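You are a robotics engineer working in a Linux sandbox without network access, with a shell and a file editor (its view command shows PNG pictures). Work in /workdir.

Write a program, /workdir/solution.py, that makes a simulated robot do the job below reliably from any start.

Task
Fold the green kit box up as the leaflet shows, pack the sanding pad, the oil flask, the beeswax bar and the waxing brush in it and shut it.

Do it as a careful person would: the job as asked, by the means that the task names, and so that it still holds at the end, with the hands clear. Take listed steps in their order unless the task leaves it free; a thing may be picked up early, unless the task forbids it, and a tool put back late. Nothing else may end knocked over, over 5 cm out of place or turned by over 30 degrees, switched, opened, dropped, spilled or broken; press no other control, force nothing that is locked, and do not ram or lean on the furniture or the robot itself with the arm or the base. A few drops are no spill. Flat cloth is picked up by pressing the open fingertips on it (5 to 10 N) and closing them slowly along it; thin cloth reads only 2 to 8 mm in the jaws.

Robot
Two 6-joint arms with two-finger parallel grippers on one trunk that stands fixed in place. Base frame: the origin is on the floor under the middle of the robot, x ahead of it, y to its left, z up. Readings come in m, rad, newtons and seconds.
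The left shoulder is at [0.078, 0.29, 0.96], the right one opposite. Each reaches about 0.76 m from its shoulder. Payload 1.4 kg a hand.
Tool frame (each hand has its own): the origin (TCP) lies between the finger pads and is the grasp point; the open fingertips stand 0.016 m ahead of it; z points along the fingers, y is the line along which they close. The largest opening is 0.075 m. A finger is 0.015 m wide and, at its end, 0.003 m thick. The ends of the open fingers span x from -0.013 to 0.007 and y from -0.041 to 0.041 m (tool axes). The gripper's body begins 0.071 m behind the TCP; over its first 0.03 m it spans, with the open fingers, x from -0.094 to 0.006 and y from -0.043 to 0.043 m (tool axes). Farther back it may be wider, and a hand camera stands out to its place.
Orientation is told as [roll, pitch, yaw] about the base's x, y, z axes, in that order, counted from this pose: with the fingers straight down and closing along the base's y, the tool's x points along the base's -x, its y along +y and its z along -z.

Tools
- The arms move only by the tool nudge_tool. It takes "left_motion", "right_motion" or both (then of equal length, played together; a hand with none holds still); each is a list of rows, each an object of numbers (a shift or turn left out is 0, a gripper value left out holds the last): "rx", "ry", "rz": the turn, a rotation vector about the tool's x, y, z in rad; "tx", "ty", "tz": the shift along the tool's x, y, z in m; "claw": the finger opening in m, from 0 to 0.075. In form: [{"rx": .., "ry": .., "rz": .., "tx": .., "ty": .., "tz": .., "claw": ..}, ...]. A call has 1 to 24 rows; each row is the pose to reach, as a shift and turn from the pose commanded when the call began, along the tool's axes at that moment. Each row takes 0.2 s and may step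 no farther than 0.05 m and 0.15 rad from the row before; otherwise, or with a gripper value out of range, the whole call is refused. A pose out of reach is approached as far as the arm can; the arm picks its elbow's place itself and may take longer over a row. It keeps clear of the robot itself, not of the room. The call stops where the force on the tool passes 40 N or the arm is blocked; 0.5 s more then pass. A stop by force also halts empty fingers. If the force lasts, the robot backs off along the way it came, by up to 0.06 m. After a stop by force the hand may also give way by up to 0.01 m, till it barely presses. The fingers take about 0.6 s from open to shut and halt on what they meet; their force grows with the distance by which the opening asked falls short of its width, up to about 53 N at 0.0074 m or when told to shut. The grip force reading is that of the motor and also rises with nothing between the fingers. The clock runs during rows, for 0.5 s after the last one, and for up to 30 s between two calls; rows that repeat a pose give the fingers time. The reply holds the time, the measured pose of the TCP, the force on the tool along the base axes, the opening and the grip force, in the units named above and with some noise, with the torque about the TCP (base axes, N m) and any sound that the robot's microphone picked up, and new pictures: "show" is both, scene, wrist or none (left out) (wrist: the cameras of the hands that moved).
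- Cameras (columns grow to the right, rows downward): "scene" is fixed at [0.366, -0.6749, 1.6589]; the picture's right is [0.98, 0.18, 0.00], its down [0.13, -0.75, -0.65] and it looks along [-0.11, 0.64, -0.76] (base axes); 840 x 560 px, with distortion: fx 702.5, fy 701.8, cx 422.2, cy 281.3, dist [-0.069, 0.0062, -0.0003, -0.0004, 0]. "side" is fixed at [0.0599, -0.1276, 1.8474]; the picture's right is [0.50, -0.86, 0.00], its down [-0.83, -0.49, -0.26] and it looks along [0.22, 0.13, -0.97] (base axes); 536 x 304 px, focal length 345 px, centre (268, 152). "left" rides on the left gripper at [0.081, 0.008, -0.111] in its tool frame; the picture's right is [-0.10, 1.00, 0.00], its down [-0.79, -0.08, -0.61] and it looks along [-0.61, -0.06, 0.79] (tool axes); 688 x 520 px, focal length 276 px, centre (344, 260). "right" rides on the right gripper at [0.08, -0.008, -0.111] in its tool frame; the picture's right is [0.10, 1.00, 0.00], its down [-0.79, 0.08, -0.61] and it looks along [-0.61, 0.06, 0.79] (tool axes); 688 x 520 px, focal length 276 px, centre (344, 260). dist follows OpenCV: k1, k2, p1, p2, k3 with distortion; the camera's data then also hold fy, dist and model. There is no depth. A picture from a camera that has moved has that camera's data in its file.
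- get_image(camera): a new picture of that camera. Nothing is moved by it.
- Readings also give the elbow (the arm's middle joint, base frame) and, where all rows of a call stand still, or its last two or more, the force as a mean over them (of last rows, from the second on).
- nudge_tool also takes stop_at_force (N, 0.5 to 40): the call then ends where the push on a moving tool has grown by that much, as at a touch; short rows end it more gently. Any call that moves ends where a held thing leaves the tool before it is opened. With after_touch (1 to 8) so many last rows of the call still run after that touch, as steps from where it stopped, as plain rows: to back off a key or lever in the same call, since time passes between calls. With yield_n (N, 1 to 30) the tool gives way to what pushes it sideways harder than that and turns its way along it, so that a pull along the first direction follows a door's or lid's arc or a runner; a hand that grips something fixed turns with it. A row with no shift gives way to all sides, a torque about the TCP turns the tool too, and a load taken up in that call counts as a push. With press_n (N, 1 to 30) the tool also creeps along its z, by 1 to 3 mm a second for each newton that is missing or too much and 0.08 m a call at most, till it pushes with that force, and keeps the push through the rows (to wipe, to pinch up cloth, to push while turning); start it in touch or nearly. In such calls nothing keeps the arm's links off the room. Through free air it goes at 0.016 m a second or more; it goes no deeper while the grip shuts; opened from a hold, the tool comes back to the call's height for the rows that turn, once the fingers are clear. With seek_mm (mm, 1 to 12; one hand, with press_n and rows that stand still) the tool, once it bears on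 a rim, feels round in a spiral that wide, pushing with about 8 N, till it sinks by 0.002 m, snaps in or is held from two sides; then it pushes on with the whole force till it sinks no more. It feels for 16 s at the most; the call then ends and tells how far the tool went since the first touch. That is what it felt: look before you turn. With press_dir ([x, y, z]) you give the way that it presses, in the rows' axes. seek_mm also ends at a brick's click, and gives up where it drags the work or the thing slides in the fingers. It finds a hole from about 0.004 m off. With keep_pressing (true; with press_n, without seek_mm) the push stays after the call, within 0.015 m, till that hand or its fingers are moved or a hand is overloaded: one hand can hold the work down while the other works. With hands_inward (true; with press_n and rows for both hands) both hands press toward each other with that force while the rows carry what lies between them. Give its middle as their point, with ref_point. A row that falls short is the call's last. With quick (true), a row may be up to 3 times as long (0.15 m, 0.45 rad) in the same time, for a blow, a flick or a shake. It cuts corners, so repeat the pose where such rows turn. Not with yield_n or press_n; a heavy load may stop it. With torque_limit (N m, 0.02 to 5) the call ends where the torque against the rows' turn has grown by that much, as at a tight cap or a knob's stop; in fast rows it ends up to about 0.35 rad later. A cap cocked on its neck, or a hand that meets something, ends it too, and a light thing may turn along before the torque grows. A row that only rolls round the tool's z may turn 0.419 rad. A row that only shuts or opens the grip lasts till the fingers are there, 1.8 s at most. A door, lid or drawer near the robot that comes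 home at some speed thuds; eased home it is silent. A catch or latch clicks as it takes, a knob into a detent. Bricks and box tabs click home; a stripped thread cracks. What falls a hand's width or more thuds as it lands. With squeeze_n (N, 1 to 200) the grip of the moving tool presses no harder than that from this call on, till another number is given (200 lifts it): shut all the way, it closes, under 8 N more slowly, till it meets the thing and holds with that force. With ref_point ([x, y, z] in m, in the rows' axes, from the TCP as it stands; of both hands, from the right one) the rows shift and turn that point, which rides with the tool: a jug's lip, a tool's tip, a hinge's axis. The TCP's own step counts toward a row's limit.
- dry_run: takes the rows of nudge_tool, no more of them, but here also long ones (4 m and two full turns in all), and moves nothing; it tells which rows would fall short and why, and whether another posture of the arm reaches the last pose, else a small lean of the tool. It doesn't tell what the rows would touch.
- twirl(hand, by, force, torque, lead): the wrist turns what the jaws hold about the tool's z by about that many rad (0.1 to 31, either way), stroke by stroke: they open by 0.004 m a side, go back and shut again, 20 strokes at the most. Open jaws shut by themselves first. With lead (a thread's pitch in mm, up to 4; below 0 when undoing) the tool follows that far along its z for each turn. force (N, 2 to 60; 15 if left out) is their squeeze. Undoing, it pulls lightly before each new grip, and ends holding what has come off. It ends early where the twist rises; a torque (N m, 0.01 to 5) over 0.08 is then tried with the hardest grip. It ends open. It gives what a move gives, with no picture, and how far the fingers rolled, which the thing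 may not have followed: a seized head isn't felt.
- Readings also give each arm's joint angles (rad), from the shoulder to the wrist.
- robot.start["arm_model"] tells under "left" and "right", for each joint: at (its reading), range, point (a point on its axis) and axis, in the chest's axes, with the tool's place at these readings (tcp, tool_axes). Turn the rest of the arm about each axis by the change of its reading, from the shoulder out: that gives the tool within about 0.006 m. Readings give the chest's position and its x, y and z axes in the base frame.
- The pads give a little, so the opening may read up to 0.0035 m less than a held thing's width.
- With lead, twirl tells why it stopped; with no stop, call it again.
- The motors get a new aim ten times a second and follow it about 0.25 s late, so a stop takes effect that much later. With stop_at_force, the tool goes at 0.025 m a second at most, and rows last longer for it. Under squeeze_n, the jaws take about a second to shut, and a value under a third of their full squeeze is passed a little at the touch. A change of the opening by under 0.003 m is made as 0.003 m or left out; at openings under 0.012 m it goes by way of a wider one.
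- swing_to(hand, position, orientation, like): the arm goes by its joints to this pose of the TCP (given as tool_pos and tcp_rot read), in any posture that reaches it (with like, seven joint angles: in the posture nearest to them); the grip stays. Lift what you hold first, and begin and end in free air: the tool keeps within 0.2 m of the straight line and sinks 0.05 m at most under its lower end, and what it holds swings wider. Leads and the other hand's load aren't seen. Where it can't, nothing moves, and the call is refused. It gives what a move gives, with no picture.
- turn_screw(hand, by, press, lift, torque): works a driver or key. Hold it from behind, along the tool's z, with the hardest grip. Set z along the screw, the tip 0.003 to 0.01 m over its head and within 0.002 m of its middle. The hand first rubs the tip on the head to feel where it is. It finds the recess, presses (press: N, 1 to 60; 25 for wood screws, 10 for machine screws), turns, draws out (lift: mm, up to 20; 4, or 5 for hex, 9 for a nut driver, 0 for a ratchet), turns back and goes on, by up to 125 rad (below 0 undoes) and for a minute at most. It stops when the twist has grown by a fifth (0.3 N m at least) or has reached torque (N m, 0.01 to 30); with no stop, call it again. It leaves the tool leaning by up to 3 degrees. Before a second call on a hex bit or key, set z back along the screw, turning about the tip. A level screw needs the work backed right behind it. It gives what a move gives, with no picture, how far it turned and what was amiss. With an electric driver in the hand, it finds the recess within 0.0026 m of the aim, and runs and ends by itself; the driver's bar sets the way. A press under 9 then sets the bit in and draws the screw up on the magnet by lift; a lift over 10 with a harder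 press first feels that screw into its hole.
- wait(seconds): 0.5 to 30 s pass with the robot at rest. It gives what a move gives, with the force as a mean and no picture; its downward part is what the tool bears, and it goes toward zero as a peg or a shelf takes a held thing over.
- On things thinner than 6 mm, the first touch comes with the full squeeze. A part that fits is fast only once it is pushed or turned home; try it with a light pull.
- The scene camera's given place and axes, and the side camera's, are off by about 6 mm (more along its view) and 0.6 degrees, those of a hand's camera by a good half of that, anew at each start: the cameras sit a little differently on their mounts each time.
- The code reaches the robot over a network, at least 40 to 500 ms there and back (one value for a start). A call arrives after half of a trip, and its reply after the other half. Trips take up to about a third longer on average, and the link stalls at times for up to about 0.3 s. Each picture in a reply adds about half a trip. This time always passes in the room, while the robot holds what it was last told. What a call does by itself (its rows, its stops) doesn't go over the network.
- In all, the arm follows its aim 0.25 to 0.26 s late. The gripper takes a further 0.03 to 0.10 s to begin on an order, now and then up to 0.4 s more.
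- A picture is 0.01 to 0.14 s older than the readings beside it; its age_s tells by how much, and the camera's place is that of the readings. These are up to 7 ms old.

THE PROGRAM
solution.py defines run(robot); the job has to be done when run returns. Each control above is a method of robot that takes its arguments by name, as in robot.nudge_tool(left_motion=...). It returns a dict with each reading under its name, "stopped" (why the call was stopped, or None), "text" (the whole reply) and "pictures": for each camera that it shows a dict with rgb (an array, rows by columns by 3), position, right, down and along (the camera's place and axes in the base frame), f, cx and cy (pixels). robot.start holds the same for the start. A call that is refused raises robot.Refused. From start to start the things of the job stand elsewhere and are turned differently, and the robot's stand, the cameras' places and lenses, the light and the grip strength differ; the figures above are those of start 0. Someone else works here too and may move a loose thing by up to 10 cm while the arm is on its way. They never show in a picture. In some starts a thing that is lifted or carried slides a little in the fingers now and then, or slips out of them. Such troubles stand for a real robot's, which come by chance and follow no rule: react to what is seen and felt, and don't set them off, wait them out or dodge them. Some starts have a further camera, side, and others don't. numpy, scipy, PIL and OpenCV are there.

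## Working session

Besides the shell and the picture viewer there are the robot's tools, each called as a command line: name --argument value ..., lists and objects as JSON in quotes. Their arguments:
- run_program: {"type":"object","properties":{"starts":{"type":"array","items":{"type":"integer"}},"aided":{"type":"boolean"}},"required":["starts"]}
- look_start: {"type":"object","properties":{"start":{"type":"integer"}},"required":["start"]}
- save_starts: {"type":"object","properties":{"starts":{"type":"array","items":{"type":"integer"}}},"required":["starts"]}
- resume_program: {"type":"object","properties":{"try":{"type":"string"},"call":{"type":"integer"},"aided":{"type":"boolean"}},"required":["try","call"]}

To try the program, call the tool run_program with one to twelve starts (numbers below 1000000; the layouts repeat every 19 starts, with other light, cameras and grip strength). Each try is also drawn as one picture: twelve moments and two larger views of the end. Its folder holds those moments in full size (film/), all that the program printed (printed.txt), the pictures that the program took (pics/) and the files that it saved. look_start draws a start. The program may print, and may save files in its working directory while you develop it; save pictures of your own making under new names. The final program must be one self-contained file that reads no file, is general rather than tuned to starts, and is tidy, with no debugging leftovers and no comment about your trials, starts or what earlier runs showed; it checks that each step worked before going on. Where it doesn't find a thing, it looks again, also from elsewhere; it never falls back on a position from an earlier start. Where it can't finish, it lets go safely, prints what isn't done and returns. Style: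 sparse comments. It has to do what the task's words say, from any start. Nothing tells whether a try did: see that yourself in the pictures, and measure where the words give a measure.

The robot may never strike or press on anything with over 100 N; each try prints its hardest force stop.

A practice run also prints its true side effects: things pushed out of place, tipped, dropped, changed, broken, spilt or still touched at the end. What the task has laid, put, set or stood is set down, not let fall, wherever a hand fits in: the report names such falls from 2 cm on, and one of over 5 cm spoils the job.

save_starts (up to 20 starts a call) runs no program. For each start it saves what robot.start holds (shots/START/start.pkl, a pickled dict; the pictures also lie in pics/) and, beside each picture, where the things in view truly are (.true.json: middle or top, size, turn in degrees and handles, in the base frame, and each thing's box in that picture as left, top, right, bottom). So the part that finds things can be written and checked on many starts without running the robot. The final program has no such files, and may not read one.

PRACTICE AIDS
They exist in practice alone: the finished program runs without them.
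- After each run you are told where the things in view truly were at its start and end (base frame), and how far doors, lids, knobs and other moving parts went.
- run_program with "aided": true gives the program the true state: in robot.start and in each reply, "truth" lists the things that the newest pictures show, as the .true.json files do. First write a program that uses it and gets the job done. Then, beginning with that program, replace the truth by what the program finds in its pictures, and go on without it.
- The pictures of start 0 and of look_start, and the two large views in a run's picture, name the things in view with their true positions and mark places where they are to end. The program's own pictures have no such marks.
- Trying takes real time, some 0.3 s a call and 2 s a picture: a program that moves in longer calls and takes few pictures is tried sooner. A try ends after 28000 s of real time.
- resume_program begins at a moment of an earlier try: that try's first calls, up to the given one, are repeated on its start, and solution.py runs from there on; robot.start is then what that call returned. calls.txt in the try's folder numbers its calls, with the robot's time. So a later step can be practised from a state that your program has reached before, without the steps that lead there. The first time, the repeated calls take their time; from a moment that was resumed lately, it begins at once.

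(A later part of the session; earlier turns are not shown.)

```bash
cd /workdir; cat src/dev.py src/items.py; cat sum.sh tr.sh res.sh
```

```text
import pickle, base64, zlib, time
np.set_printoptions(precision=1, suppress=True, linewidth=170)
LOG = None
def say(*a): print(*a, file=LOG, flush=True) if LOG else print(*a)
def short(n): return ''.join(w[0] for w in n.split()) if ' ' in n else n[:2]
EDGE = {(372, 185): .165}
class Spy:
    def __init__(self, robot, g): self.robot, self.g, self.start, self.Refused = robot, g, robot.start, robot.Refused; self.cmd = {h: g.arms[h].cmd for h in HANDS}
    def get_image(self, **k): r = self.robot.get_image(**k); self.g.seen(r); return r
    def wait(self, **k): r = self.robot.wait(**k); self.g.seen(r); return r
    def swing_to(self, **k):
        r = self.robot.swing_to(**k); self.g.seen(r); h = k['hand']; say('  SWING', h, r['stopped'])
        self.cmd[h] = read_pose({h + '_tool_pos': k['position'], h + '_tcp_rot': k['orientation']}, h); return r
    def nudge_tool(self, **k):
        rows = {h: [(self.cmd[h] @ frame(expm([w['r' + c] for c in 'xyz']), [w['t' + c] for c in 'xyz']), w.get('claw')) for w in k[h + '_motion']] for h in HANDS if h + '_motion' in k}
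        r = self.robot.nudge_tool(**k); self.g.seen(r)
        for h in rows: self.cmd[h] = read_pose(r, h) if r['stopped'] else rows[h][-1][0]
        self.g.record.append(dict(call=self.g.calls, rows=rows, opt={a: b for a, b in k.items() if 'motion' not in a}, reply={a: b for a, b in r.items() if a != 'pictures'}))
        if r['stopped']:
            self.cmd = {h: read_pose(r, h) for h in HANDS}
            say('  STOPPED', r['stopped'])
            for h in rows: say('  STOP call', self.g.calls, h, 'rows', len(rows[h]), 'q', deg(ik(h, read_pose(r, h))[0]), 'last', deg(ik(h, rows[h][-1][0])[0]))
        return r
def dump(g):
    d = {k: v for k, v in g.__dict__.items() if k not in ('robot', 'reply', 'arms', 'sight', 'holding', 'log', 'record')}
    s = g.holding
    d.update(arm_dicts={h: dict(a.__dict__) for h, a in g.arms.items()}, sight_dict={k: v for k, v in g.sight.__dict__.items() if k not in ('arms', 'known', 'last', 'lenses')}, hold_state=s and (s.T, s.claw, s.push, s.point))
    return pickle.dumps(d)
def restore(g, data):
    g.__dict__.update(pickle.loads(data))
    g.arms = {h: Arm.__new__(Arm) for h in HANDS}; g.sight = Sight.__new__(Sight)
    g.sight.__dict__.update(g.__dict__.pop('sight_dict'), arms=g.arms, known=(None, None), lenses={h: Lens(h, dict(f=276, cx=344, cy=260, rgb=np.zeros((520, 688), bool))) for h in HANDS})
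    for k, v in dict(items={}, wanted=None, carrying=None, worker='right', span=None).items(): g.__dict__.setdefault(k, v)
    for h, d in g.__dict__.pop('arm_dicts').items(): g.arms[h].__dict__.update(d, x=g.sight.x[Sight.PARTS[h]])
    s = g.__dict__.pop('hold_state'); g.holding = s and Step(*s)
    return g
class DevRig(Rig):
    parts = 1; verbose = True; blind = False; help = True; tries = 0; dice = np.random.default_rng(0)
    def __init__(self, robot, state=None):
        self.calls = 0; self.true = dict.fromkeys(PANELS, 0.0); self.things = {}; self.log = []
        if state: restore(self, zlib.decompress(base64.b64decode(state))); self.sounds = []; self.reply = robot.start
        else: Rig.__init__(self, robot)
        self.record = []; self.robot = Spy(robot, self)
        self.calls -= 1; self.seen(robot.start)
    def mark(self, name):
        open(f'ck_{name}_{self.calls}.txt', 'w').write(base64.b64encode(zlib.compress(dump(self))).decode())
        say('MARK', name, self.calls, 't', self.time, self.status())
        if name in ('packed', 'shut') and 'green kit box' in self.things: say('ITEMS', *[(k.split()[1], (apply(inv(self.true_pose()), t['centre']) * 1000).round()) for k, t in self.things.items() if k in ITEMS])
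    def seen(self, r):
        self.calls += 1; self.time = r.get('time', getattr(self, 'time', 0))
        if 'click' in r['text'] or 'thud' in r['text']: say('  SOUND', [l for l in r['text'].split('\n') if 'click' in l or 'thud' in l])
        for x in r.get('truth') or []:
            if 'now' in x: self.true[x['name'][14:].replace('lid wing', 'wing').replace('lid flap', 'flap')] = x['now']
            else: self.things[x['name']] = x
        t = {x['name'][14:]: x for x in r.get('truth') or []}
        if 'back wall' not in t and not self.sight.tipped and 'centre' in t.get('lid flap', {}):
            b = rad(np.arange(0, 92, 0.5)); l, f = rad(self.true['lid']), rad(self.true['flap']); B = self.true_pose(); c = apply(inv(B), t['lid flap']['centre'])
            z = 0.0015 + .053 * np.sin(b) + .1378 * np.sin(b + l) + .0222 * np.sin(b + l + f); y = -.0741 - .053 * np.cos(b) - .1378 * np.cos(b + l) - .0222 * np.cos(b + l + f)
            self.true['back wall'] = deg(b[np.argmin((z - c[2]) ** 2 + (y - c[1]) ** 2)])
    def true_pose(self):
        b = self.things['green kit box']
        return frame(turn(EZ, b['yaw'] + 180), (*b['centre'][:2], TABLE))
    def peek(self):
        self.sight.expect({k: v for k, v in self.true.items() if k != 'base'}, 1.0)
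        if self.blind: B = self.true_pose(); self.sight.x[56:59] = B[0, 3], B[1, 3], np.arctan2(B[1, 0], B[0, 0])
    def status(self):
        if 'green kit box' not in self.things: return ''
        b = self.things['green kit box']
        return ' '.join(f'{short(k)}={v:.0f}' for k, v in self.true.items() if abs(v) > 1.5) + f" | {b['centre'][0]:.3f} {b['centre'][1]:.3f} {b['yaw']:.0f}" + (f" tilt {b['tilt']}" if b['tilt'] else '')
    def belief(self):
        b = self.box
        return ' '.join(f'{short(k)}={v:.0f}' for k, v in b.angles.items() if abs(v) > 1.5) + f" | {b.pose[0, 3]:.3f} {b.pose[1, 3]:.3f} {deg(wrap(self.sight.x[58] + np.pi)):.0f}"
    def trace(self, h, s):
        if self.verbose:
            a = self.arms[h]; B = self.box.pose[:3, :3]
            want = ' '.join(f'{short(k)}:{v:.0f}' for k, v in s.box.angles.items() if abs(v - self.box.angles[k]) > 2) if s.box else ''
            say(f'   {self.calls} {h[0]} {want} err', (apply(a.pose, s.point) - apply(s.T, s.point)) @ B * 1000, 'load', a.load(a.spring - a.q) @ B, f'w {a.width * 1000:.0f}/{-1 if s.claw is None else s.claw * 1000:.0f} g {a.grip:.0f}', self.status())
    def held_state(self):
        if self.holder:
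            a = self.arms[self.holder]; say('   holder', self.holder, 'tip err', (apply(a.pose, self.holding.point) - apply(self.holding.T, self.holding.point)) * 1000, 'load', a.load(a.spring - a.q), 'F', a.force)
    def planned(self, hand, what, option, cost, steps_of):
        tight = {}; reach = 0; self.held_state()
        for s in steps_of(option):
            c, q = self.reach_cost(hand, s.T); reach = max(reach, c); self.room_cost(hand, s, q, self.spheres(other(hand)))
            for k, v in self.tight.items(): tight[k] = min(v, tight.get(k, 1))
        say(f'{hand[0]} {what}', str(option).replace('np.float64', ''), f'cost {cost:.1f} reach {reach:.1f}', {k: round(v * 1000) for k, v in tight.items() if v < 0})
    def pictures(self, *cams):
        out = Rig.pictures(self, *cams)
        for i, p in enumerate(out): self.log.append(dict(cam=p.camera, call=self.calls - len(out) + 1 + i, state=zlib.compress(dump(self))))
        return out
    def look(self, *cams):
        tips = {h: apply(inv(self.box.pose), tip_of(self.arms[h].pose)) for h in cams if h in HANDS}
        f = max(self.sight.fit(picture) for picture in self.pictures(*cams))
        say(f'  {self.calls} look', *cams, f'{f:.2f}', *[(apply(inv(self.box.pose), tip_of(self.arms[h].pose)) - t) * 1000 for h, t in tips.items()], self.errors())
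        return f > 0.6
    def errors(self):
        if 'green kit box' not in self.things: return ''
        B = self.true_pose(); b = self.box
        return ('' if self.sight.tipped else f'pose {(b.pose[:2, 3] - B[:2, 3]) * 1000} {deg(wrap(self.sight.x[58] - np.arctan2(B[1, 0], B[0, 0]))):.1f} ') + ' '.join(f'{short(k)}:{b.angles[k]:.0f}/{v:.0f}' for k, v in self.true.items() if abs(v - b.angles[k]) > 3.5)
    def checked(self, choices, margin, views):
        b = self.box
        bad = [n for c in choices for n in c[0] if abs(sum(self.true[k] - b.angles[k] for k in c[0])) > 8]
        say('=>', self.calls, self.status(), f'|| m {margin:.0f} v{views}', self.errors(), 'BADEST' if bad else '')
        if bad and self.help: self.sight.expect({n: self.true[n] for n in bad}, 3)
    def spotted(self, found, hand):
        out = []
        for k, F in found.items():
            t = self.things.get(k)
            if t and 'green kit box' in self.things:
                D = inv(frame(turn(EZ, t['yaw']), t['centre'])) @ self.true_pose() @ inv(self.box.pose) @ F
                out.append(f"{k.split()[1]} {(D[:2, 3] * 1000).round()} {(deg(np.arctan2(D[1, 0], D[0, 0])) + 90) % (360 if 'flask' in k else 180) - 90:.0f}" + (f" tilt {t['tilt']}" if t.get('tilt') else ''))
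        say(f'  {self.calls} see', hand[0], *out)
    def travel(self, h, T, claw=None):
        Rig.travel(self, h, T, claw)
        if self.travel_cost > 12: say(f'  TRAVEL {h} cost {self.travel_cost:.0f}')
    def snap(self, *cams): self.pictures(*cams)
def run(robot):
    global LOG
    LOG = open('log.txt', 'w')
    g = DevRig(robot, STATE)
    try: play(g)
    except Trouble as e: say('TROUBLE', e); print('TROUBLE', e)
    except Exception:
        import traceback; say('CRASH', traceback.format_exc())
    finally:
        say('END', g.calls, g.time, g.status())
        pickle.dump(g.log, open('log.pkl', 'wb')); pickle.dump((g.record, {h: a.__dict__ for h, a in g.arms.items()}), open('record.pkl', 'wb'))
STATE = None


# ---------------------------------------------------------------- the things to pack
def block(x0, x1, half, z0, z1):
    return np.array(list(product((x0, x1), (-half, half), (z0, z1)))) / 1000


class Item:
    """Its frame lies under its middle, x along it. Its looks are coloured blocks, drawn one over the other; the last one is sought first."""

    def __init__(self, size, looks, middle=0.0):
        self.length, self.width, self.height = np.array(size) / 1000
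        self.high = np.array([self.length / 2, self.width / 2, self.height])
        self.low = self.high * [-1, -1, 0]
        self.looks, self.middle = looks, middle


ITEMS = {'sanding pad': Item((66, 40, 18), [('blue', block(-33, 33, 20, 0, 18))]),
         'oil flask': Item((71, 36, 19), [('black', block(23, 35, 6, 5, 14)), ('brown', block(-34.5, 20, 16.5, 5, 15)), ('white', block(-27.5, 12, 11, 19, 19))], -0.006),
         'beeswax bar': Item((60, 34, 18), [('yellow', block(-30, 30, 17, 0, 18))]),
         'waxing brush': Item((68, 28, 19), [('red', block(-34, 34, 14, 9, 19))])}


def ramp(x, a, b):
    return np.clip((x - a) / (b - a), 0, 1)


def colours(picture):
    """How well each pixel matches each colour, judged against the table's wood."""
    red, green, blue = np.log(picture.rgb + 8).transpose(2, 0, 1)
    u, v, light = red - green - 0.14, blue - green + 0.12, green - 5.07
    wood = (np.hypot(u, v) < 0.12) & (light > -0.5)
    if wood.sum() > 2000:
        u, v, light = (x - np.median(x[wood]) for x in (u, v, light))
    return {'blue': ramp(v, 0.26, 0.42) * ramp(-u, 0.18, 0.3),
            'yellow': ramp(-v, 0.22, 0.42) * ramp(np.abs(u - 0.05), 0.32, 0.22),
            'red': ramp(u, 0.24, 0.44),
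            'brown': ramp(u, 0.04, 0.16) * ramp(-light, 0.15, 0.45),
            'white': ramp(v - u, 0.06, 0.18) * ramp(light, -0.2, 0.05) * ramp(np.hypot(u + 0.14, v - 0.13), 0.28, 0.18),
            'black': ramp(-light, 0.4, 0.8) * ramp(u, -0.45, -0.3) * ramp(v - u, 0.05, 0.2)}


def ground(box, eye, ray):
    """The frame, where the ray meets it, of what a thing seen along the ray lies on."""
    for name in ('lid', 'back wall', 'base'):
        F = box.frames[name] @ frame(p=EZ * CARD / 2)
        point = eye + ray * ((F[:3, 3] - eye) @ F[:3, 2] + 0.012) / (ray @ F[:3, 2]) - 0.012 * F[:3, 2]
        if F[2, 2] > 0.7 and within(PANELS[name].outline, apply(inv(F), point)):
            return frame(F[:3, :3], point)
    return frame(p=eye + ray * (TABLE + 0.012 - eye[2]) / ray[2] - 0.012 * EZ)


def match_item(picture, C, item, F, shades):
    """Lays the item's looks onto the picture near the frame F. Gives how well they fit, from 0 to 1, and the pose."""
    around = picture.project(C, apply(F, block(-65, 65, 65, 0, 20)))
    (x0, y0), (x1, y1) = np.clip([around.min(0), around.max(0)], 0, picture.clear.shape[::-1]).astype(int)
    clear = picture.clear[y0:y1, x0:x1]
    gains = [0 * clear] + [(2 * shades[colour][y0:y1, x0:x1] - 0.8) * clear for colour, _ in item.looks]

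    def pose(v):
        return F @ frame(turn(EZ, v[2]), (v[0], v[1], 0))

    def outlines(v):
        return [cv2.convexHull(np.int32(8 * (picture.project(C, apply(pose(v), corners)) - (x0, y0)))) for _, corners in item.looks]

    def drawn(v):
        mask = np.zeros(clear.shape, np.uint8)
        for i, outline in enumerate(outlines(v)):
            cv2.fillConvexPoly(mask, outline, i + 1, shift=3)
        return mask

    def score(v):
        return np.choose(drawn(v), gains).sum()

    best = max((np.array([*-turn(EZ, yaw)[:2, 0] * item.middle, yaw]) for yaw in range(0, 360, 20)), key=score)
    for scale in (4, 4, 2, 2, 1, 1, 0.5):
        best = max(best + np.vstack([np.zeros(3), np.eye(3), -np.eye(3)]) * scale * (0.001, 0.001, 2), key=score)
    mask = drawn(best) > 0
    area = max(mask.sum(), sum(cv2.contourArea(outline) for outline in outlines(best)[:2]) / 64, 1)
    near, far = (cv2.dilate(np.uint8(mask), np.ones(2 * [int(np.sqrt(area) * by) + 3])) for by in (0.15, 0.5))
    spill = 2 * shades[item.looks[-1][0]][y0:y1, x0:x1][far > near].sum()
    return (score(best) / 1.2 - spill) / area, pose(best)


def spot_items(sight, picture, names):
    """For each of these items, the best match in the picture: its fit and its pose."""
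    C, shades, found = sight.camera(picture.camera), colours(picture), {}
    for name in names:
        item = ITEMS[name]
        colour, corners = item.looks[-1]
        _, _, stats, centres = cv2.connectedComponentsWithStats(np.uint8(cv2.blur(shades[colour], (3, 3)) * picture.clear > 0.45))
        for size, uv in zip(stats[1:, 4], centres[1:]):
            ray = unit(picture.on_plane(C, uv, TABLE)[0] - C[:3, 3])
            if size < 20 or ray[2] > -0.3:
                continue
            F = ground(sight.box, C[:3, 3], ray)
            expected = cv2.contourArea(cv2.convexHull(np.float32(picture.project(C, apply(F, corners)))))
            if 0.3 < size / expected < 2.2 and 0.14 < F[0, 3] < 0.95 and abs(F[1, 3]) < 0.65:
                fit, pose = match_item(picture, C, item, F, shades)
                if fit > found.get(name, (0.33,))[0]:
                    found[name] = fit, pose
    return found
#!/bin/bash
# overview of a run without the traces
for d in /workdir/runs/$1*; do echo "== $(basename $d)"; grep -v "^   [0-9]\|holder\|STOP call\|^  [0-9]* look" $d/log.txt | sed -E 's/fw=(89|9.) wt=8. iw=9. //g; s/[lr]s=(89|9.) //g; s/[lr]fe=(89|90) //g; s/[lr]be=8[6-9] //g; s/ \| 0\.[0-9]+ 0\.[0-9]+ -?[0-9]+//; s/pose \[[^]]*\] -?[0-9.]+//; s/\(.(base|lid|wall top)., /(/; s/ reach 0\.[0-9]//; s/ \{\}//; s/; the commanded.*//; s/, /,/g' | cut -c1-${2:-140} | awk '/^=>/{printf " %s", $0; next} {printf "\n%s", $0}' ; echo; done
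#!/bin/bash
# tr.sh RUN from to : the traces of some calls
awk -v a=$2 -v b=$3 '{n=$1+0; if($1=="=>")n=$2; if(n>0)c=n; if(c>=a&&c<=b)print}' /workdir/runs/$1/log.txt | sed -E 's/fw=(89|9.) wt=8. iw=9. //g; s/[lr]be=(8[6-9]|90) //g; s/ \| 0\.[0-9]+ 0\.[0-9]+ -?[0-9]+//; s/ +/ /g; s/\[ /[/g' | cut -c1-${4:-150}
#!/bin/bash
# res.sh RUN MARK files... : build with a saved state
f=$(ls /workdir/runs/$1*/ck_$2_*.txt); echo $f; shift 2
cd /workdir; ./mk.sh "$@"; echo "STATE = '$(cat $f)'" >> solution.py
```

```bash
cd /workdir; cat src/pack.py src/shut.py; ls runs | tail -20; ls runs/044_start1
```

```text
# ---------------------------------------------------------------- packing
ROOM = np.array([(-0.085, -0.072), (0.085, 0.06)])  # of the tray's floor, clear of where the wings and the flap come down
BERTHS = [(x, y) for y in (0.023, -0.031) for x in (0.041, -0.041)]
SQUEEZE = 20


def corners(name, F):
    return apply(F, list(product(*zip(ITEMS[name].low, ITEMS[name].high))))


def is_packed(rig, name, margin=0.0):
    p = apply(inv(rig.box.pose), corners(name, rig.items[name]))[:, :2]
    return (p > ROOM[0] + margin).all() and (p < ROOM[1] - margin).all()


def filling(name, F):
    """The item as spheres."""
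    item = ITEMS[name]
    pts = list(product(np.linspace(-1, 1, 5) * (item.high[0] - 0.008), np.linspace(-1, 1, 3) * (item.high[1] - 0.008), [0.01]))
    return np.c_[apply(F, pts), np.full(len(pts), 0.009)]


def berths(rig, name):
    """Free places in the tray, each with a dislike: those of two rows of two, else any other, else on top of the rest."""
    floor = rig.box.pose @ frame(p=CARD * EZ)
    rows = [(-20 * y, floor @ frame(p=(x, y, 0))) for x, y in BERTHS]
    others = [(2.0, floor @ frame(turn(EZ, yaw), (x, y, 0))) for x, y, yaw in product(np.linspace(-0.06, 0.06, 7), np.linspace(-0.045, 0.035, 6), (0, 90))]
    for places in (rows, others):
        places = [(dislike, F) for dislike, F in places if rig.item_gaps(filling(name, F)).min() > 0.002
                  and (np.abs(apply(inv(floor), corners(name, F))[:, :2] - ROOM.mean(0)) < np.diff(ROOM, axis=0) / 2 - 0.004).all()]
        if places:
            return places[:8]
    return [(0.0, F @ frame(p=ITEMS[under].height * EZ)) for under, F in rig.items.items() if under != name and is_packed(rig, under)]


def way_stations(rig, name):
    """Free places on the table."""
    wall, places = rig.leaflet[0, 3], []
    for x, y in product(np.arange(wall - DEPTH + 0.06, wall - 0.05, 0.04), np.arange(rig.span[0], rig.span[1] - 0.04, 0.04)):
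        column = np.array([(x, y, TABLE + z, 0.04) for z in np.arange(0.01, 0.15, 0.03)])
        if min(rig.box.gaps(column).min(), rig.item_gaps(column).min()) > 0.015:
            places += [frame(turn(EZ, yaw), (x, y, TABLE)) for yaw in range(0, 180, 45)]
    return places


def grip_pose(name, grip):
    """The hand's pose in the item's frame, and the item's width between the jaws."""
    item, (yaw, pitch, roll) = ITEMS[name], grip
    width, middle = (item.width, item.middle) if yaw % 180 == 0 else (item.length, 0.0)
    T = at_point(turn(EZ, yaw) @ DOWN @ turn(EY, pitch) @ turn(EX, roll), (middle, 0, 0.01), (-0.001, 0, 0.008))
    return shifted(T, EZ * (0.004 - apply(T, finger_points(width + 0.008, 0))[:, 2].min())), width


def taking(name, F, grip, lift=0.0, room=0.022):
    T, width = grip_pose(name, grip)
    return Step(shifted(F @ T, lift * EZ), min(OPEN, width + room), exempt=0.012)


def leaving(name, hand, grip, place, lift=0.0):
    """Where the reach asks for it, the hand leans toward its arm, and the item comes down on an edge."""
    G, flip, lean = place
    own, width = grip_pose(name, grip)
    F = frame(turn(unit(np.cross(EZ, BASES[hand] - G[:3, 3])), lean) @ G[:3, :3] @ turn(EZ, flip), G[:3, 3])
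    lowest = min(corners(name, F)[:, 2].min(), apply(F @ own, finger_points(width + 0.008, 0))[:, 2].min() - 0.002)
    return Step(shifted(F @ own, (G[2, 3] - lowest + lift) * EZ), min(OPEN, width + 0.01), exempt=0.012)


def plan_carry(rig, name):
    """The hand, its grip and the place that gets the item into the tray, or else to where it can be taken there from."""
    item, F = ITEMS[name], rig.items[name]
    rivals = {hand: rig.swept(other(hand), [Step(home_pose(other(hand)))]) for hand in HANDS}
    across = [((pitch / 25) ** 2 + (roll / 7) ** 2 + rig.tries * rig.dice.random(), (yaw, pitch, roll))
              for yaw, pitch, roll in product((0, 180), (0, 12, -12, 22, -22, 30, -30, -40), (0, 10, -10))]
    lengthwise = [(dislike + 10, (yaw + 90, pitch, roll)) for dislike, (yaw, pitch, roll) in across if roll == 0 and item.length < 0.069]

    def setting(places):
        options = [(dislike + (lean / 13) ** 2, (G, flip, lean)) for dislike, G in places for flip in (0, 180) for lean in (0, 13, 25)]
        return cache(lambda hand, grip: rig.choose(hand, options, lambda place: [leaving(name, hand, grip, place, lift) for lift in (0, 0.03)], rivals[hand], 30))

    def best(F, grips, set_down, ceiling):
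        plan = None
        for hand, (dislike, grip) in product(HANDS[::-1], sorted(grips)):
            cost = dislike + rig.cost(hand, [taking(name, F, grip)], rivals[hand], ceiling - dislike)
            if cost < ceiling and cost + set_down(hand, grip)[1] < ceiling and set_down(hand, grip)[0]:
                ceiling, plan = cost + set_down(hand, grip)[1], (hand, grip, set_down(hand, grip)[0])
        return ceiling, plan

    into_tray = setting(berths(rig, name))
    cost, plan = best(F, across, into_tray, 50)
    if cost > 14:
        level = [option for option in across if option[1][2] == 0]
        stations = [(best(G, level, into_tray, cost - 8), G) for G in way_stations(rig, name)]
        stations = [(onward, G) for (onward, found), G in stations if found]
        cost, plan = min((cost, plan), best(F, across + lengthwise, setting(stations), cost + 20 * (plan is None)), key=lambda pair: (pair[1] is None, pair[0]))
    if plan is None:
        raise Setback(f'no way to carry the {name}')
    say(f'{plan[0][0]} carry {name}', plan[1], (apply(inv(rig.box.pose), plan[2][0][:3, 3])[:2] * 1000).round(), plan[2][1:], f'cost {cost:.1f}')
    return plan


def pick_up(rig, name, hand, grip):
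    arm, planned = rig.arms[hand], rig.items[name]
    rig.park(other(hand))
    above = taking(name, planned, grip, 0.04)
    rig.travel(hand, above.T, above.claw)
    for lift in (0.022, None):
        F = see_items(rig, hand, [name]).get(name)
        if F is None:
            raise Setback(f'the {name} is not where it was')
        F = F @ frame(turn(EZ, 180 * (F[:3, 0] @ planned[:3, 0] < 0 and not ITEMS[name].middle)))
        if np.linalg.norm(F[:3, 3] - planned[:3, 3]) > 0.025 or F[:3, 0] @ planned[:3, 0] < 0.95:
            raise Setback(f'the {name} has moved')
        if lift:
            rig.follow(hand, [taking(name, F, grip, lift)] * 2, limit=3)
    rig.follow(hand, [taking(name, F, grip, lift) for lift in (0.012, 0.003, 0)], limit=2)
    rig.trace(hand, taking(name, F, grip))
    if (tip_of(arm.pose) - tip_of(arm.goal))[2] > 0.008:
        raise Setback(f'a finger has come down on the {name}')
    rig.send({hand: [Step(arm.goal, 0.0)]}, rest=1, squeeze_n=SQUEEZE)
    say('  grip', round(arm.width * 1000), arm.grip)
    if arm.width < 0.008:
        raise Setback(f'the jaws missed the {name}')
    rig.carrying = hand, apply(inv(arm.goal), filling(name, F)[1::3, :3])


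def set_down(rig, name, hand, grip, place):
    arm = rig.arms[hand]
    rig.ease(hand, [Step(rig.raised(hand, arm.goal, height)) for height in (0.015, 0.03, 0.05)], rows=3)
    home = inv(rig.box.pose) @ place[0]
    rig.travel(hand, rig.raised(hand, leaving(name, hand, grip, place).T, 0.085))
    rig.sight.loosen(0.002)
    if not rig.look(hand) and not rig.look('scene', 'side'):
        find_box(rig, rig.pictures('scene', 'side', hand))
    if np.abs(home[:2, 3]).max() < 0.07:
        place = rig.box.pose @ home, *place[1:]
    rig.follow(hand, [Step(leaving(name, hand, grip, place, lift).T) for lift in (0.06, 0.035, 0.015, 0.004, 0)], limit=3)
    rig.trace(hand, leaving(name, hand, grip, place))
    if arm.width < 0.008:
        raise Setback(f'the {name} has slipped out')
    if (tip_of(arm.pose) - tip_of(arm.goal))[2] > 0.02:
        raise Setback(f'the {name} does not go down')
    rig.carrying, rig.items[name] = None, place[0] @ frame(turn(EZ, place[1]))
    rig.send({hand: [Step(arm.goal, arm.width + 0.012)]}, rest=2, squeeze_n=200)
    rig.ease(hand, [Step(rig.raised(hand, arm.goal, height)) for height in (0.012, 0.03, 0.05, 0.07)], rows=4)


def carry(rig, name):
    rig.wanted = name
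    hand, grip, place = plan_carry(rig, name)
    rig.worker = hand
    pick_up(rig, name, hand, grip)
    for goal in (place, place, (rig.items[name], 0, 0), (rig.items[name], 0, 0)):
        try:
            return set_down(rig, name, hand, grip, goal)
        except Setback as why:
            if not rig.carrying or rig.arms[hand].width < 0.008:
                raise
            say('SETBACK', why)
    raise Trouble(f'could not set the {name} down')


def pack(rig):
    let_go(rig)
    failures, unsure = dict.fromkeys(ITEMS, 0), list(ITEMS)
    for _ in range(24):
        name = None
        try:
            find_items(rig, unsure)
            loose = [name for name in ITEMS if not is_packed(rig, name)]
            if not loose and len(unsure) == len(ITEMS):
                return
            if loose:
                name = min(loose, key=lambda name: (failures[name], -rig.items[name][1, 3]))
                rig.tries, unsure = failures[name], [name]
                carry(rig, name)
            if len(loose) <= 1:
                unsure = list(ITEMS)
        except Setback as why:
            say('SETBACK', why)
            if name:
                failures[name] += 1
            rig.rise(rig.worker)
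        rig.wanted = None
    raise Trouble('could not pack the ' + ', the '.join(name for name in ITEMS if not is_packed(rig, name)))


# ---------------------------------------------------------------- shutting
SHUT = {'back wall': 90, 'lid': 91, 'flap': 87}


def shut_lid(rig, holds, span=0.07, pin=0.01):
    """One hand pushes the lid over and holds it ajar on both fingertips, the other tucks the flap in."""
    wall, lid, kept = (rig.box.angles[name] for name in ('back wall', 'lid', 'flap'))
    rest = wall + lid

    def state(total, flap=kept):
        upright = min(wall + total - rest, np.interp(total, (140, 160), (90, 87)))
        return rig.box.folded({'back wall': upright, 'lid': total - upright, 'flap': flap})

    def push(option, total, back=0.0, more=0.0):
        along, tilt, lean, roll, low, last = option
        now = state(total)
        R = hand_axes(now.crease('back wall'), min(-last, max(total - 180, np.interp(total, (60, 110), (-tilt, -low)))), lean, roll)
        side = np.sign(-R[:, 1] @ now.crease('back wall')[:3, 0])
        overlap = np.interp(total, (45, 95), (0.02, PANELS['lid'].length - span - pin))
        T, (out, _) = against(now, 'lid', R, along, overlap, side, back, flank=total < 65)
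        claw = np.interp(total, (60, 100), (0, span))
        inward = now.frames['lid'][:3, 2]
        pinning = np.interp(total - 180 + low, (0, 10), (0, 9))
        turning = max(0.0, resistance('lid', total, rest) - pinning * pin) / (out + PANELS['back wall'].length * (total < 90)) + more
        point = (0.002, side * claw / 2 * (turning - pinning) / (turning + pinning + 1e-9), TIP_Z)
        return Step(T @ frame(p=(0, -side * claw / 2, 0)), claw, turning * inward + pinning * unit(inward - EZ), point, now)

    def tuck(option, total, flap, back=0.0):
        along, tilt, lean, roll = option
        now = state(total, flap)
        T, _ = against(now, 'flap', hand_axes(now.crease('front wall'), -tilt, lean, roll), along, 0.014, back=back, flank=False)
        return Step(T, 0.0, now.frames['flap'][:3, 2] * resistance('flap', flap, kept) / 0.03, box=now)

    def lower(*totals, more=0.0):
        rig.send({hand: [push(option, total, more=more) for total in totals]})
        rig.trace(hand, push(option, totals[-1]))
        rig.sight.expect({name: state(totals[-1]).angles[name] for name in ('back wall', 'lid')}, 4)

    options = [((along / 0.03) ** 2 + ((tilt - 50) / 15) ** 2 + (lean / 25) ** 2 + ((45 - low) / 8) ** 2 + last / 10, (along, tilt, lean, roll, low, last))
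               for along, tilt, lean, roll, low, last in product((0, 0.025, -0.025), (50, 40), (0, 15, -15, 30, -30), (0, 180), (45, 38), (0, 10, 20))]
    hand, option = assign(rig, 'shut the lid', options, lambda o: [push(o, rest, 0.01)] + [push(o, a) for a in (45, 65, 90, 120, 145, 165, 180) if a > rest], holds)
    helper, way = other(hand), rig.box.crease('front wall')[:3, 0]
    options = [((along / 0.025) ** 2 + ((tilt - 35) / 20) ** 2 + (lean / 30) ** 2 + (roll % 90 != 0) * 0.3 + rig.tries * rig.dice.random(), (along, tilt, lean, roll))
               for along, tilt, lean, roll in product((0, 0.02, -0.02), (45, 35, 25, 15, 5), (0, 15, -15, 30, -30, 42, -42), range(0, 360, 45))]
    grip, cost = rig.choose(helper, options, lambda o: [tuck(o, 155, kept, 0.012), tuck(o, 160, 100)], rig.swept(hand, [push(option, a) for a in (155, 165)]), 400)
    if grip is None:
        raise Trouble('no way to tuck the flap in')
    say(f'{helper[0]} tuck', grip, f'cost {cost:.1f}')

    approach(rig, hand, lambda: push(option, rest, 0.012).T, push(option, rest).claw)
    marks = [rest] + [a for a in (55, 80, 100, 120, 133) if a > rest + 6] + [145]
    for a, b in zip(marks, marks[1:]):
        lower(*np.linspace(a, b, int(abs(b - a) / 5) + 2)[1:])
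        rig.arms[hand].make_up(0.5, 2)
    let_go(rig)
    rig.travel(helper, shifted(tuck(grip, 155, kept, 0.012).T, 0.04 * way), 0.0)
    lower(148, 151, 153, 155)
    rig.sight.loosen(0.006)
    rig.look('scene', helper)
    ajar = rig.box.angles['back wall'] + rig.box.angles['lid'] - 155
    rig.follow(helper, [tuck(grip, 155 + ajar, kept, back) for back in (0.012, 0.004, 0.0)], limit=3)
    for total, flap in zip((155, 155, 155, 156, 158, 161, 164), (kept + 12, 78, 88, 97, 101, 100, 99)):
        tucking = tuck(grip, total + ajar * (total < 157), flap)
        rig.send({helper: [tucking], hand: [push(option, total, more=2 * (total > 157))]})
        rig.trace(helper, tucking)
        rig.arms[helper].make_up(0.6, 4)
    rig.ease(helper, [Step(shifted(tucking.T, d * (way + 0.5 * EZ))) for d in (0, 0.005, 0.015, 0.03, 0.05)])
    lower(168, 172, 176, 180, more=4)
    last = push(option, 182, more=10)
    rig.ease(hand, [last])
    rig.trace(hand, last)
    rig.send({hand: [Step(last.T, None, part * last.push, last.point) for part in (0.6, 0.3, 0)] + [Step(shifted(last.T, z * EZ)) for z in (0.01, 0.03, 0.06)]})
    rig.sight.expect(SHUT, 4)
    rig.worker = helper
    rig.clear()
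042_start5
042_start6
042_start9
043_start1
043_start11
043_start16
043_start7
043_start9
044_start0
044_start1
044_start10
044_start11
044_start15
044_start16
044_start17
044_start18
044_start2
044_start3
044_start5
044_start7
calls.txt
ck_cal_34.txt
ck_frontears_204.txt
ck_peeled_51.txt
ck_rolled_443.txt
ck_sides_151.txt
ck_square_167.txt
film
film.png
log.pkl
log.txt
pics
printed.txt
record.pkl
solution.py
```

View /workdir/start0/pics/000_scene.png

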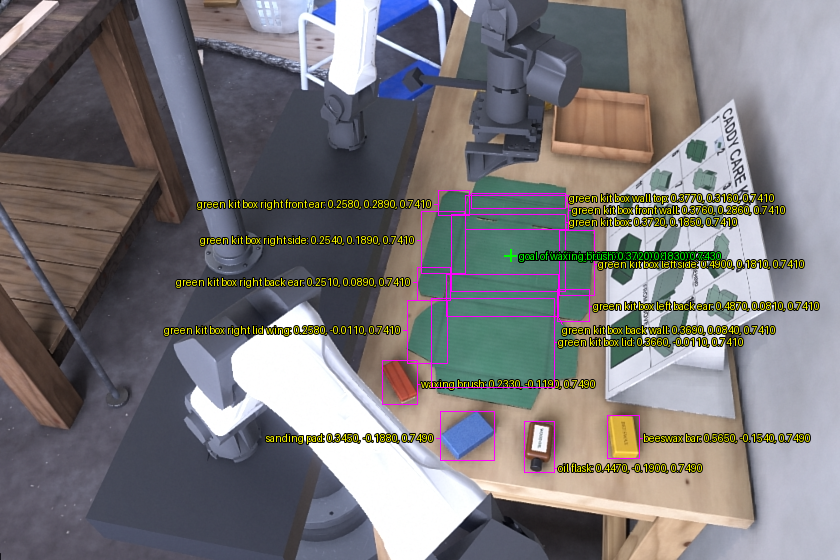

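```bash
cd /workdir; ./sum.sh 044_start10 150; ./sum.sh 044_start5 150
```

```text
== 044_start10

  27 see r flask [ 1. -3.] 0 bar [2. 4.] -3
  33 see r pad [ 2. -5.] 2 brush [-0. -3.] 0
MARK cal 34 t 65.6 
l lift the inner wall ((0,0,0,0,50),((0,-0.03),-96,38,90)) cost 0.2 => 51 wt=4 iw=6 || m 42 v0   
MARK peeled 51 t 94.5 wt=4 iw=6
r lift the left side ((-0.055,-38,180,0,50),((0,0.03),158,38,180)) cost 7.1 {'arm': 0}
  STOPPED stopped in row 8 (right hand): the arm was blocked (hand on something outside)
SETBACK stopped in row 8 (right hand): the arm was blocked (hand on something outside)
  SWING left None
  SWING right None => 76 wt=4 iw=6 ls=6 || m 34 v0   
r lift the left side ((-0.055,-38,180,0,50),((0,0.03),158,38,180)) cost 7.9 {'arm': -3}
  STOPPED stopped in row 8 (right hand): the arm was blocked (hand on something outside)
SETBACK stopped in row 8 (right hand): the arm was blocked (hand on something outside)
  SWING left None
  SWING right None => 98 wt=4 iw=6 ls=10 || m 31 v0   
r fold the left side ((-0.055,15,-42,90),((0,-0.03),130,38,180)) cost 7.2 => 135 wt=4 iw=6 ls=76 || m 7 v0   
l lift the right side ((0,-15,0,0,43),((0,-0.03),-96,46,135)) cost 1.3 => 155 wt=4 iw=6 ls=76 rs=9 || m 23 v0   
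l fold the right side ((0,-5,0,180),None) cost -2.1 => 185 wt=4 iw=6 ls=76 rs=73 || m 10 v0   
MARK sides 185 t 319.2 wt=4 iw=6 ls=76 rs=73
GOAL [390.  120.7] 0.0 wt=4 iw=6 ls=76 rs=73
l slide it ('right side',0,0,1) cost 0.0 => 201 wt=4 iw=6 ls=76 rs=74 || m 25 v0   
MARK square 201 t 339.6 wt=4 iw=6 ls=76 rs=74
l fold the right front ear ((0.047,'left',0,0,0,30,-1),((0.09,0),-148,38,180)) cost 3.7 {'stand': -4} => 222 wt=4 iw=6 ls=76 rs=70 rfe=84 || m 10 v1  
l fold the left front ear ((0.047,'left',0,0,-12,15,-1),None) cost -1.3 => 238 wt=4 iw=6 ls=75 lfe=85 rs=70 rfe=84 || m 6 v1  
MARK frontears 238 t 408.6 wt=4 iw=6 ls=75 lfe=85 rs=70 rfe=84
l fold the front wall (((0.055),-15,-12,0,28,22),((0,-0.03),-90,38,135)) cost 1.6 {'box': -6}
SETBACK the left hand did not go where it was told
  SWING left None
  SWING right None => 295 fw=54 wt=13 iw=36 ls=76 lfe=85 rs=74 rfe=84 || m 9 v1  wt:6/13 iw:49/36 
l fold the front wall (((0.055),-15,-12,0,28,22),((0,-0.03),-90,38,135)) cost 1.7 {'box': -6}
MARK rolled 329 t 518.2 fw=23 wt=12 iw=40 ls=76 lfe=85 rs=71 rfe=94 tilt 1 => 357 fw=12 wt=12 iw=40 ls=76 lfe=85 rs=67 rfe=84 || m -1 v3  fw:90/12 wt:8/12 iw:63/40 ls:89/76 rs:89/67 rfe:93/84 BADEST
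l fold the front wall (((0.055),-15,0,0,28,22),None) cost -1.7 {'box': -6}
  STOPPED stopped in row 1 (left hand): the force on the tool passed its limit at 40 N (the readings are from after the stop)
SETBACK stopped in row 1 (left hand): the force on the tool passed its limit at 40 N (the readings are from after the stop)
  SWING left None
  SWING right None => 405 fw=53 wt=13 iw=40 ls=76 lfe=85 rs=74 rfe=84 || m 6 v2  wt:45/13 iw:15/40 rs:88/74 rfe:78/84 
l fold the front wall (((0.055),-15,0,0,28,22),((0,-0.03),-90,38,135)) cost 1.4 {'box': -6}
MARK rolled 439 t 659.3 fw=89 wt=23 iw=116 ls=85 rs=85
  STOPPED stopped in row 2 (left hand): the held thing left the tool
  SOUND ['heard: click,click']
MARK tray 451 t 675.7
MARK square2 451 t 675.7
l fold the right back ear ((0.047,'left',0,0,0,0,1),((0.09,0),-148,38,135)) cost 0.1 {'arm': -8} => 475 rbe=84 || m 12 v2 wt:85/89 iw:95/91 
l fold the left back ear ((0.047,'left',0,0,0,15,1),None) cost -2.0 => 490 lbe=84 rbe=84 || m 5 v0 iw:95/91 
MARK backears 490 t 746.0 lbe=84 rbe=84
r lift the flap ((0,0,180,0,50),((0,-0.03),148,38,225)) cost 0.3 => 511 fl=15 lbe=84 rbe=84 || m 14 v1  iw:95/91 
r raise the back wall ((0,36,0,-40,0,1),None) cost -1.8 => 528 bw=22 fl=17 lbe=84 rbe=84 || m 9 v0  iw:95/91 
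MARK back 528 t 813.4 bw=22 fl=17 lbe=84 rbe=84
r lift the left wing ((0,-15,180,0,50),((0.02,-0.03),113,38,135)) cost 3.2
  STOPPED stopped in row 7 (right hand): the arm was blocked (hand on something outside)
SETBACK stopped in row 7 (right hand): the arm was blocked (hand on something outside)
  SWING left None
  SWING right None => 557 bw=17 fl=17 lw=16 lbe=83 rbe=83 || m 8 v1  iw:95/91 bw:21/17 lw:4/16 BADEST
r fold the left wing ((0,5,-30,90),((0.02,0),156,38,180)) cost 2.8 reach 1.4 => 595 bw=16 fl=17 lw=89 lbe=83 rbe=83 tilt 17 || m 16 v0 iw:95/91 bw:21/16 
r lift the right wing ((0.015,38,0,10,50),None) cost 3.1 {'arm': -6} => 607 bw=16 fl=17 lw=89 lbe=83 rbe=83 tilt 17 || m 11 v0 iw:95/91 bw:21/16 
  TRAVEL right cost 17
r lift the right wing ((0,15,0,0,43),((0.02,0.03),78,28,270)) cost 2.7 {'arm': -3} => 630 bw=16 fl=17 lw=89 lbe=83 rw=15 rbe=83 tilt 16 || m 13 v0 iw:95/91 bw:21/16 
r fold the right wing ((0,-5,0,0),None) cost -1.7 => 661 bw=16 fl=17 lw=89 lbe=83 rw=90 rbe=83 tilt 16 || m 11 v1 bw:21/16 
MARK wings 661 t 1034.9 bw=16 fl=17 lw=89 lbe=83 rw=90 rbe=83 tilt 16
r fold the flap ((0,-5,0,90),None) cost -2.7 => 682 bw=16 fl=53 lw=89 lbe=83 rw=90 rbe=83 tilt 16 || m 18 v0 bw:21/16  => 688 bw=17 fl=53 lw=89 lbe=83 rw=90 rbe=83 || m 32 v0   
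MARK folded 688 t 1068.2 bw=17 fl=53 lw=89 lbe=83 rw=90 rbe=83
  689 see r bar [1. 3.] -2
  691 see r pad [ 2. -5.] -0 flask [2. 0.] -1 brush [ 0. -1.] -0
r carry oil flask (0,0,0) [-41.  23.] (0,13) cost 0.6
  693 see r flask [ 2. -2.] 1
  696 see r flask [ 2. -2.] 1
  grip 41 0.1
  711 see r flask [1. 0.] -1
SETBACK no way to carry the sanding pad
  SWING right None
  715 see r
  717 see r pad [ 2. -4.] 1
r carry beeswax bar (180,-12,0) [-41. -31.] (180,0) cost 0.9
  720 see r bar [3. 4.] 2
  723 see r bar [4. 3.] 2
  grip 33 20.8
  738 see r bar [7. 1.] -0
r carry waxing brush (180,-12,-10) [41. 23.] (180,13) cost 2.8
  740 see r brush [-5. -1.] -0
  743 see r brush [-4. -1.] -1
  grip 31 0.1
  758 see r brush [-2. -1.] 0
SETBACK no way to carry the sanding pad
  SWING right None
  762 see r
  764 see r pad [ 2. -4.] 1
SETBACK no way to carry the sanding pad
  SWING right None
  768 see r pad [ 3. -4.] 2
SETBACK no way to carry the sanding pad
  SWING right None
  772 see r pad [ 3. -4.] 2
SETBACK no way to carry the sanding pad
  SWING right None
  776 see r pad [ 2. -4.] -1
SETBACK no way to carry the sanding pad
  SWING right None
  780 see r pad [ 2. -4.] 2
SETBACK no way to carry the sanding pad
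  SWING right None
  784 see r pad [ 2. -4.] 2
SETBACK no way to carry the sanding pad
  SWING right None
  788 see r pad [ 2. -4.] 1
SETBACK no way to carry the sanding pad
  SWING right None
  792 see r pad [ 1. -5.] 1
SETBACK no way to carry the sanding pad
  SWING right None
  796 see r pad [ 2. -5.] 1
SETBACK no way to carry the sanding pad
  SWING right None
  800 see r pad [ 2. -5.] 1
SETBACK no way to carry the sanding pad
  SWING right None
  804 see r pad [ 2. -5.] -1
SETBACK no way to carry the sanding pad
  SWING right None
  808 see r pad [ 1. -5.] 1
SETBACK no way to carry the sanding pad
  SWING right None
  812 see r pad [ 1. -5.] 1
SETBACK no way to carry the sanding pad
  SWING right None
  816 see r pad [ 1. -5.] 1
SETBACK no way to carry the sanding pad
  SWING right None
  820 see r pad [ 2. -5.] -0
SETBACK no way to carry the sanding pad
  SWING right None
  824 see r pad [ 1. -5.] -0
SETBACK no way to carry the sanding pad
  SWING right None
  828 see r pad [ 1. -5.] 3
SETBACK no way to carry the sanding pad
  SWING right None
  832 see r pad [ 2. -5.] 2
SETBACK no way to carry the sanding pad
  SWING right None
  836 see r pad [ 1. -5.] 2
SETBACK no way to carry the sanding pad
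  SWING right None
TROUBLE could not pack the sanding pad
END 839 1292.7 bw=17 fl=53 lw=89 lbe=83 rw=90 rbe=83
== 044_start5

  29 see r flask [-1. -0.] 1 bar [-2.  1.] -6
  35 see r pad [0. 1.] 0 brush [0. 1.] -2
MARK cal 36 t 72.3 
l lift the inner wall ((-0.012,0,0,0,43),((0,-0.03),-86,38,180)) cost 1.2 => 52  || m 23 v0   
l lift the inner wall ((-0.012,0,0,0,43),None) cost -1.7 => 65 iw=9 || m 38 v0   
MARK peeled 65 t 124.1 iw=9
l lift the left side ((0.03,0,0,0,50),((0,-0.05),-108,46,90)) cost 1.7 => 84 iw=9 ls=16 || m 46 v0  wt:3/-0 
l fold the left side ((0.03,-5,0,90),None) cost -2.5 => 110 iw=9 ls=79 || m 40 v0  wt:3/-0 
r lift the right side ((0.055,15,180,0,43),((0,-0.03),128,38,270)) cost 1.4 => 130 iw=9 ls=79 rs=12 || m 5 v0  wt:3/-0 
r fold the right side ((0.055,5,30,0),None) cost 2.5 => 162 iw=9 ls=79 rs=75 || m 39 v0  wt:3/-0 
MARK sides 162 t 296.3 iw=9 ls=79 rs=75
GOAL [402.5 159.3] 4.0 iw=9 ls=79 rs=75
l slide it ('right side',0,15,1) cost 0.5 {'arm': -78} => 179 iw=9 ls=78 rs=75 || m 20 v0  wt:3/-0 
MARK square 179 t 326.6 iw=9 ls=78 rs=75
l fold the right front ear ((0.047,'left',0,0,-12,15,-1),((0.09,0),-146,38,180)) cost 1.6 => 200 iw=9 ls=78 rs=70 rfe=86 || m 10 v1  
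l fold the left front ear ((0.047,'left',0,0,0,0,-1),None) cost -3.0 => 216 iw=9 ls=77 lfe=86 rs=70 rfe=86 || m 9 v1  
MARK frontears 216 t 400.3 iw=9 ls=77 lfe=86 rs=70 rfe=86
l fold the front wall (((0.055),-15,0,0,28,22),((0,-0.03),-89,38,135)) cost 1.5 {'box': -6}
SETBACK the left hand did not go where it was told
  SWING left None
  SWING right None => 275 fw=52 iw=51 ls=79 lfe=86 rs=75 rfe=86 || m 7 v1  wt:6/1 rs:71/75 
l fold the front wall (((0.055),-15,0,0,28,22),((0,-0.03),-89,38,135)) cost 2.1 {'box': -6}
MARK rolled 308 t 539.5 fw=91 wt=57 iw=122 ls=88 rs=88
  STOPPED stopped in row 1 (left hand): the held thing left the tool
  STOPPED stopped in row 1 (left hand): the held thing left the tool
  SOUND ['heard: click,click']
MARK tray 321 t 559.4
MARK square2 321 t 559.4
l fold the right back ear ((0.047,'left',0,0,0,0,1),((0.09,0),-126,38,135)) cost 0.2 {'arm': -1} => 343 rbe=85 || m 9 v1 iw:95/91 
l fold the left back ear ((0.047,'left',0,0,0,15,1),None) cost -1.9 => 358 lbe=83 rbe=84 || m 6 v0 iw:95/91 
MARK backears 358 t 630.6 lbe=83 rbe=84
r lift the flap ((0,-15,180,0,50),((0,-0.03),173,38,180)) cost 0.4 => 379 fl=16 lbe=83 rbe=84 || m 14 v1  iw:95/91 
r raise the back wall ((-0.03,36,-15,-40,0,1),((0,-0.03),133,38,225)) cost 1.2
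SETBACK the right hand fell short of a pose
  SWING right None
  SWING left None
  SWING left None
  SWING right None => 427 bw=40 li=12 fl=12 lbe=85 rbe=85 || m 0 v3  bw:0/40 li:0/12 BADEST
MARK back 427 t 766.2 bw=40 li=12 fl=12 lbe=85 rbe=85
  TRAVEL right cost 33
SETBACK the box is not where it was
  SWING left None
  SWING right None
  SWING left None
  SWING right None => 460 bw=35 li=3 fl=12 lbe=84 rbe=85 || m 9 v2   
r lift the left wing ((-0.015,-28,180,0,50),((0.02,0),130,28,225)) cost 5.3 => 477 bw=31 fl=12 lw=2 lbe=84 rbe=84 tilt 31 || m 14 v0 bw:37/31 
r lift the left wing ((-0.015,-28,180,0,43),None) cost 2.7
  STOPPED stopped in row 6 (right hand): the arm was blocked (hand on something outside)
SETBACK stopped in row 6 (right hand): the arm was blocked (hand on something outside)
  SWING left None
  SWING right None
  TRAVEL right cost 18
  SWING left None
  SWING right None => 518 bw=29 fl=11 lw=15 lbe=83 rbe=84 || m -0 v3  bw:37/29 lw:-12/15 BADEST
r fold the left wing ((0,15,-30,90),((0.02,0),150,38,180)) cost 4.3 => 560 bw=28 fl=11 lw=96 lbe=83 rbe=84 tilt 29 || m 9 v1 bw:37/28 
r lift the right wing ((0.015,38,0,0,43),None) cost 0.6 {'arm': -5} => 573 bw=28 fl=11 lw=96 lbe=83 rw=13 rbe=84 tilt 29 || m 13 v0 bw:37/28 
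  TRAVEL right cost 36
r fold the right wing ((0.015,-5,15,0),((0,0),133,28,225)) cost 2.0 => 617 bw=28 fl=11 lw=96 lbe=83 rw=88 rbe=84 tilt 29 || m 7 v0 bw:37/28 
MARK wings 617 t 1085.1 bw=28 fl=11 lw=96 lbe=83 rw=88 rbe=84 tilt 29
r fold the flap ((0,-15,0,180),None) cost -2.6 => 639 bw=29 fl=54 lw=96 lbe=83 rw=88 rbe=84 tilt 29 || m 14 v0 bw:37/29  => 648 bw=29 li=2 fl=54 lw=96 lbe=83 rw=88 rbe=84 || m 33 v1   
MARK folded 648 t 1129.2 bw=29 li=2 fl=54 lw=96 lbe=83 rw=88 rbe=84
  649 see r
  651 see r pad [100. -34.] -1 flask [ -14. -106.] -1 brush [  13. -106.] 0
  653 see r bar [-103.  -36.] 0
l carry waxing brush (180,12,10) [41. 23.] (180,13) cost 4.3
  657 see l
SETBACK the waxing brush is not where it was
  SWING left None
  661 see l
  665 see r
  667 see r
  674 see l
  677 see r
  679 see r brush [ -39. -183.] -3
r carry beeswax bar (0,-40,0) [-41. -31.] (0,13) cost 9.9
  681 see r
SETBACK the beeswax bar is not where it was
  SWING right None
  685 see r
  687 see r bar [-220.  -13.] -6
l carry sanding pad (180,-30,0) [-41.  23.] (180,0) cost 1.0
  690 see l
SETBACK the sanding pad is not where it was
  SWING left None
  694 see l
  698 see r pad [ 149. -154.] -10
r carry oil flask (0,-22,-10) [-41. -31.] (0,13) cost 5.9
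  700 see r flask [-128. -214.] -10
  703 see r
SETBACK the oil flask is not where it was
  SWING right None
  707 see r flask [-127. -212.] -11
l carry waxing brush (0,12,10) [41. 23.] (0,13) cost 3.5
  711 see l
SETBACK the waxing brush is not where it was
  SWING left None
  715 see l
  719 see r
  721 see r
  728 see l
  731 see r
  733 see r
  735 see r
  737 see r
  739 see r
  741 see r
  744 see l
  746 see l
  748 see l
  751 see r
  753 see r
  755 see r
  758 see l
  760 see l
  762 see l
TROUBLE could not find the waxing brush
END 762 1352.8 bw=27 fl=43 lw=96 lbe=83 rw=86 rbe=83
```

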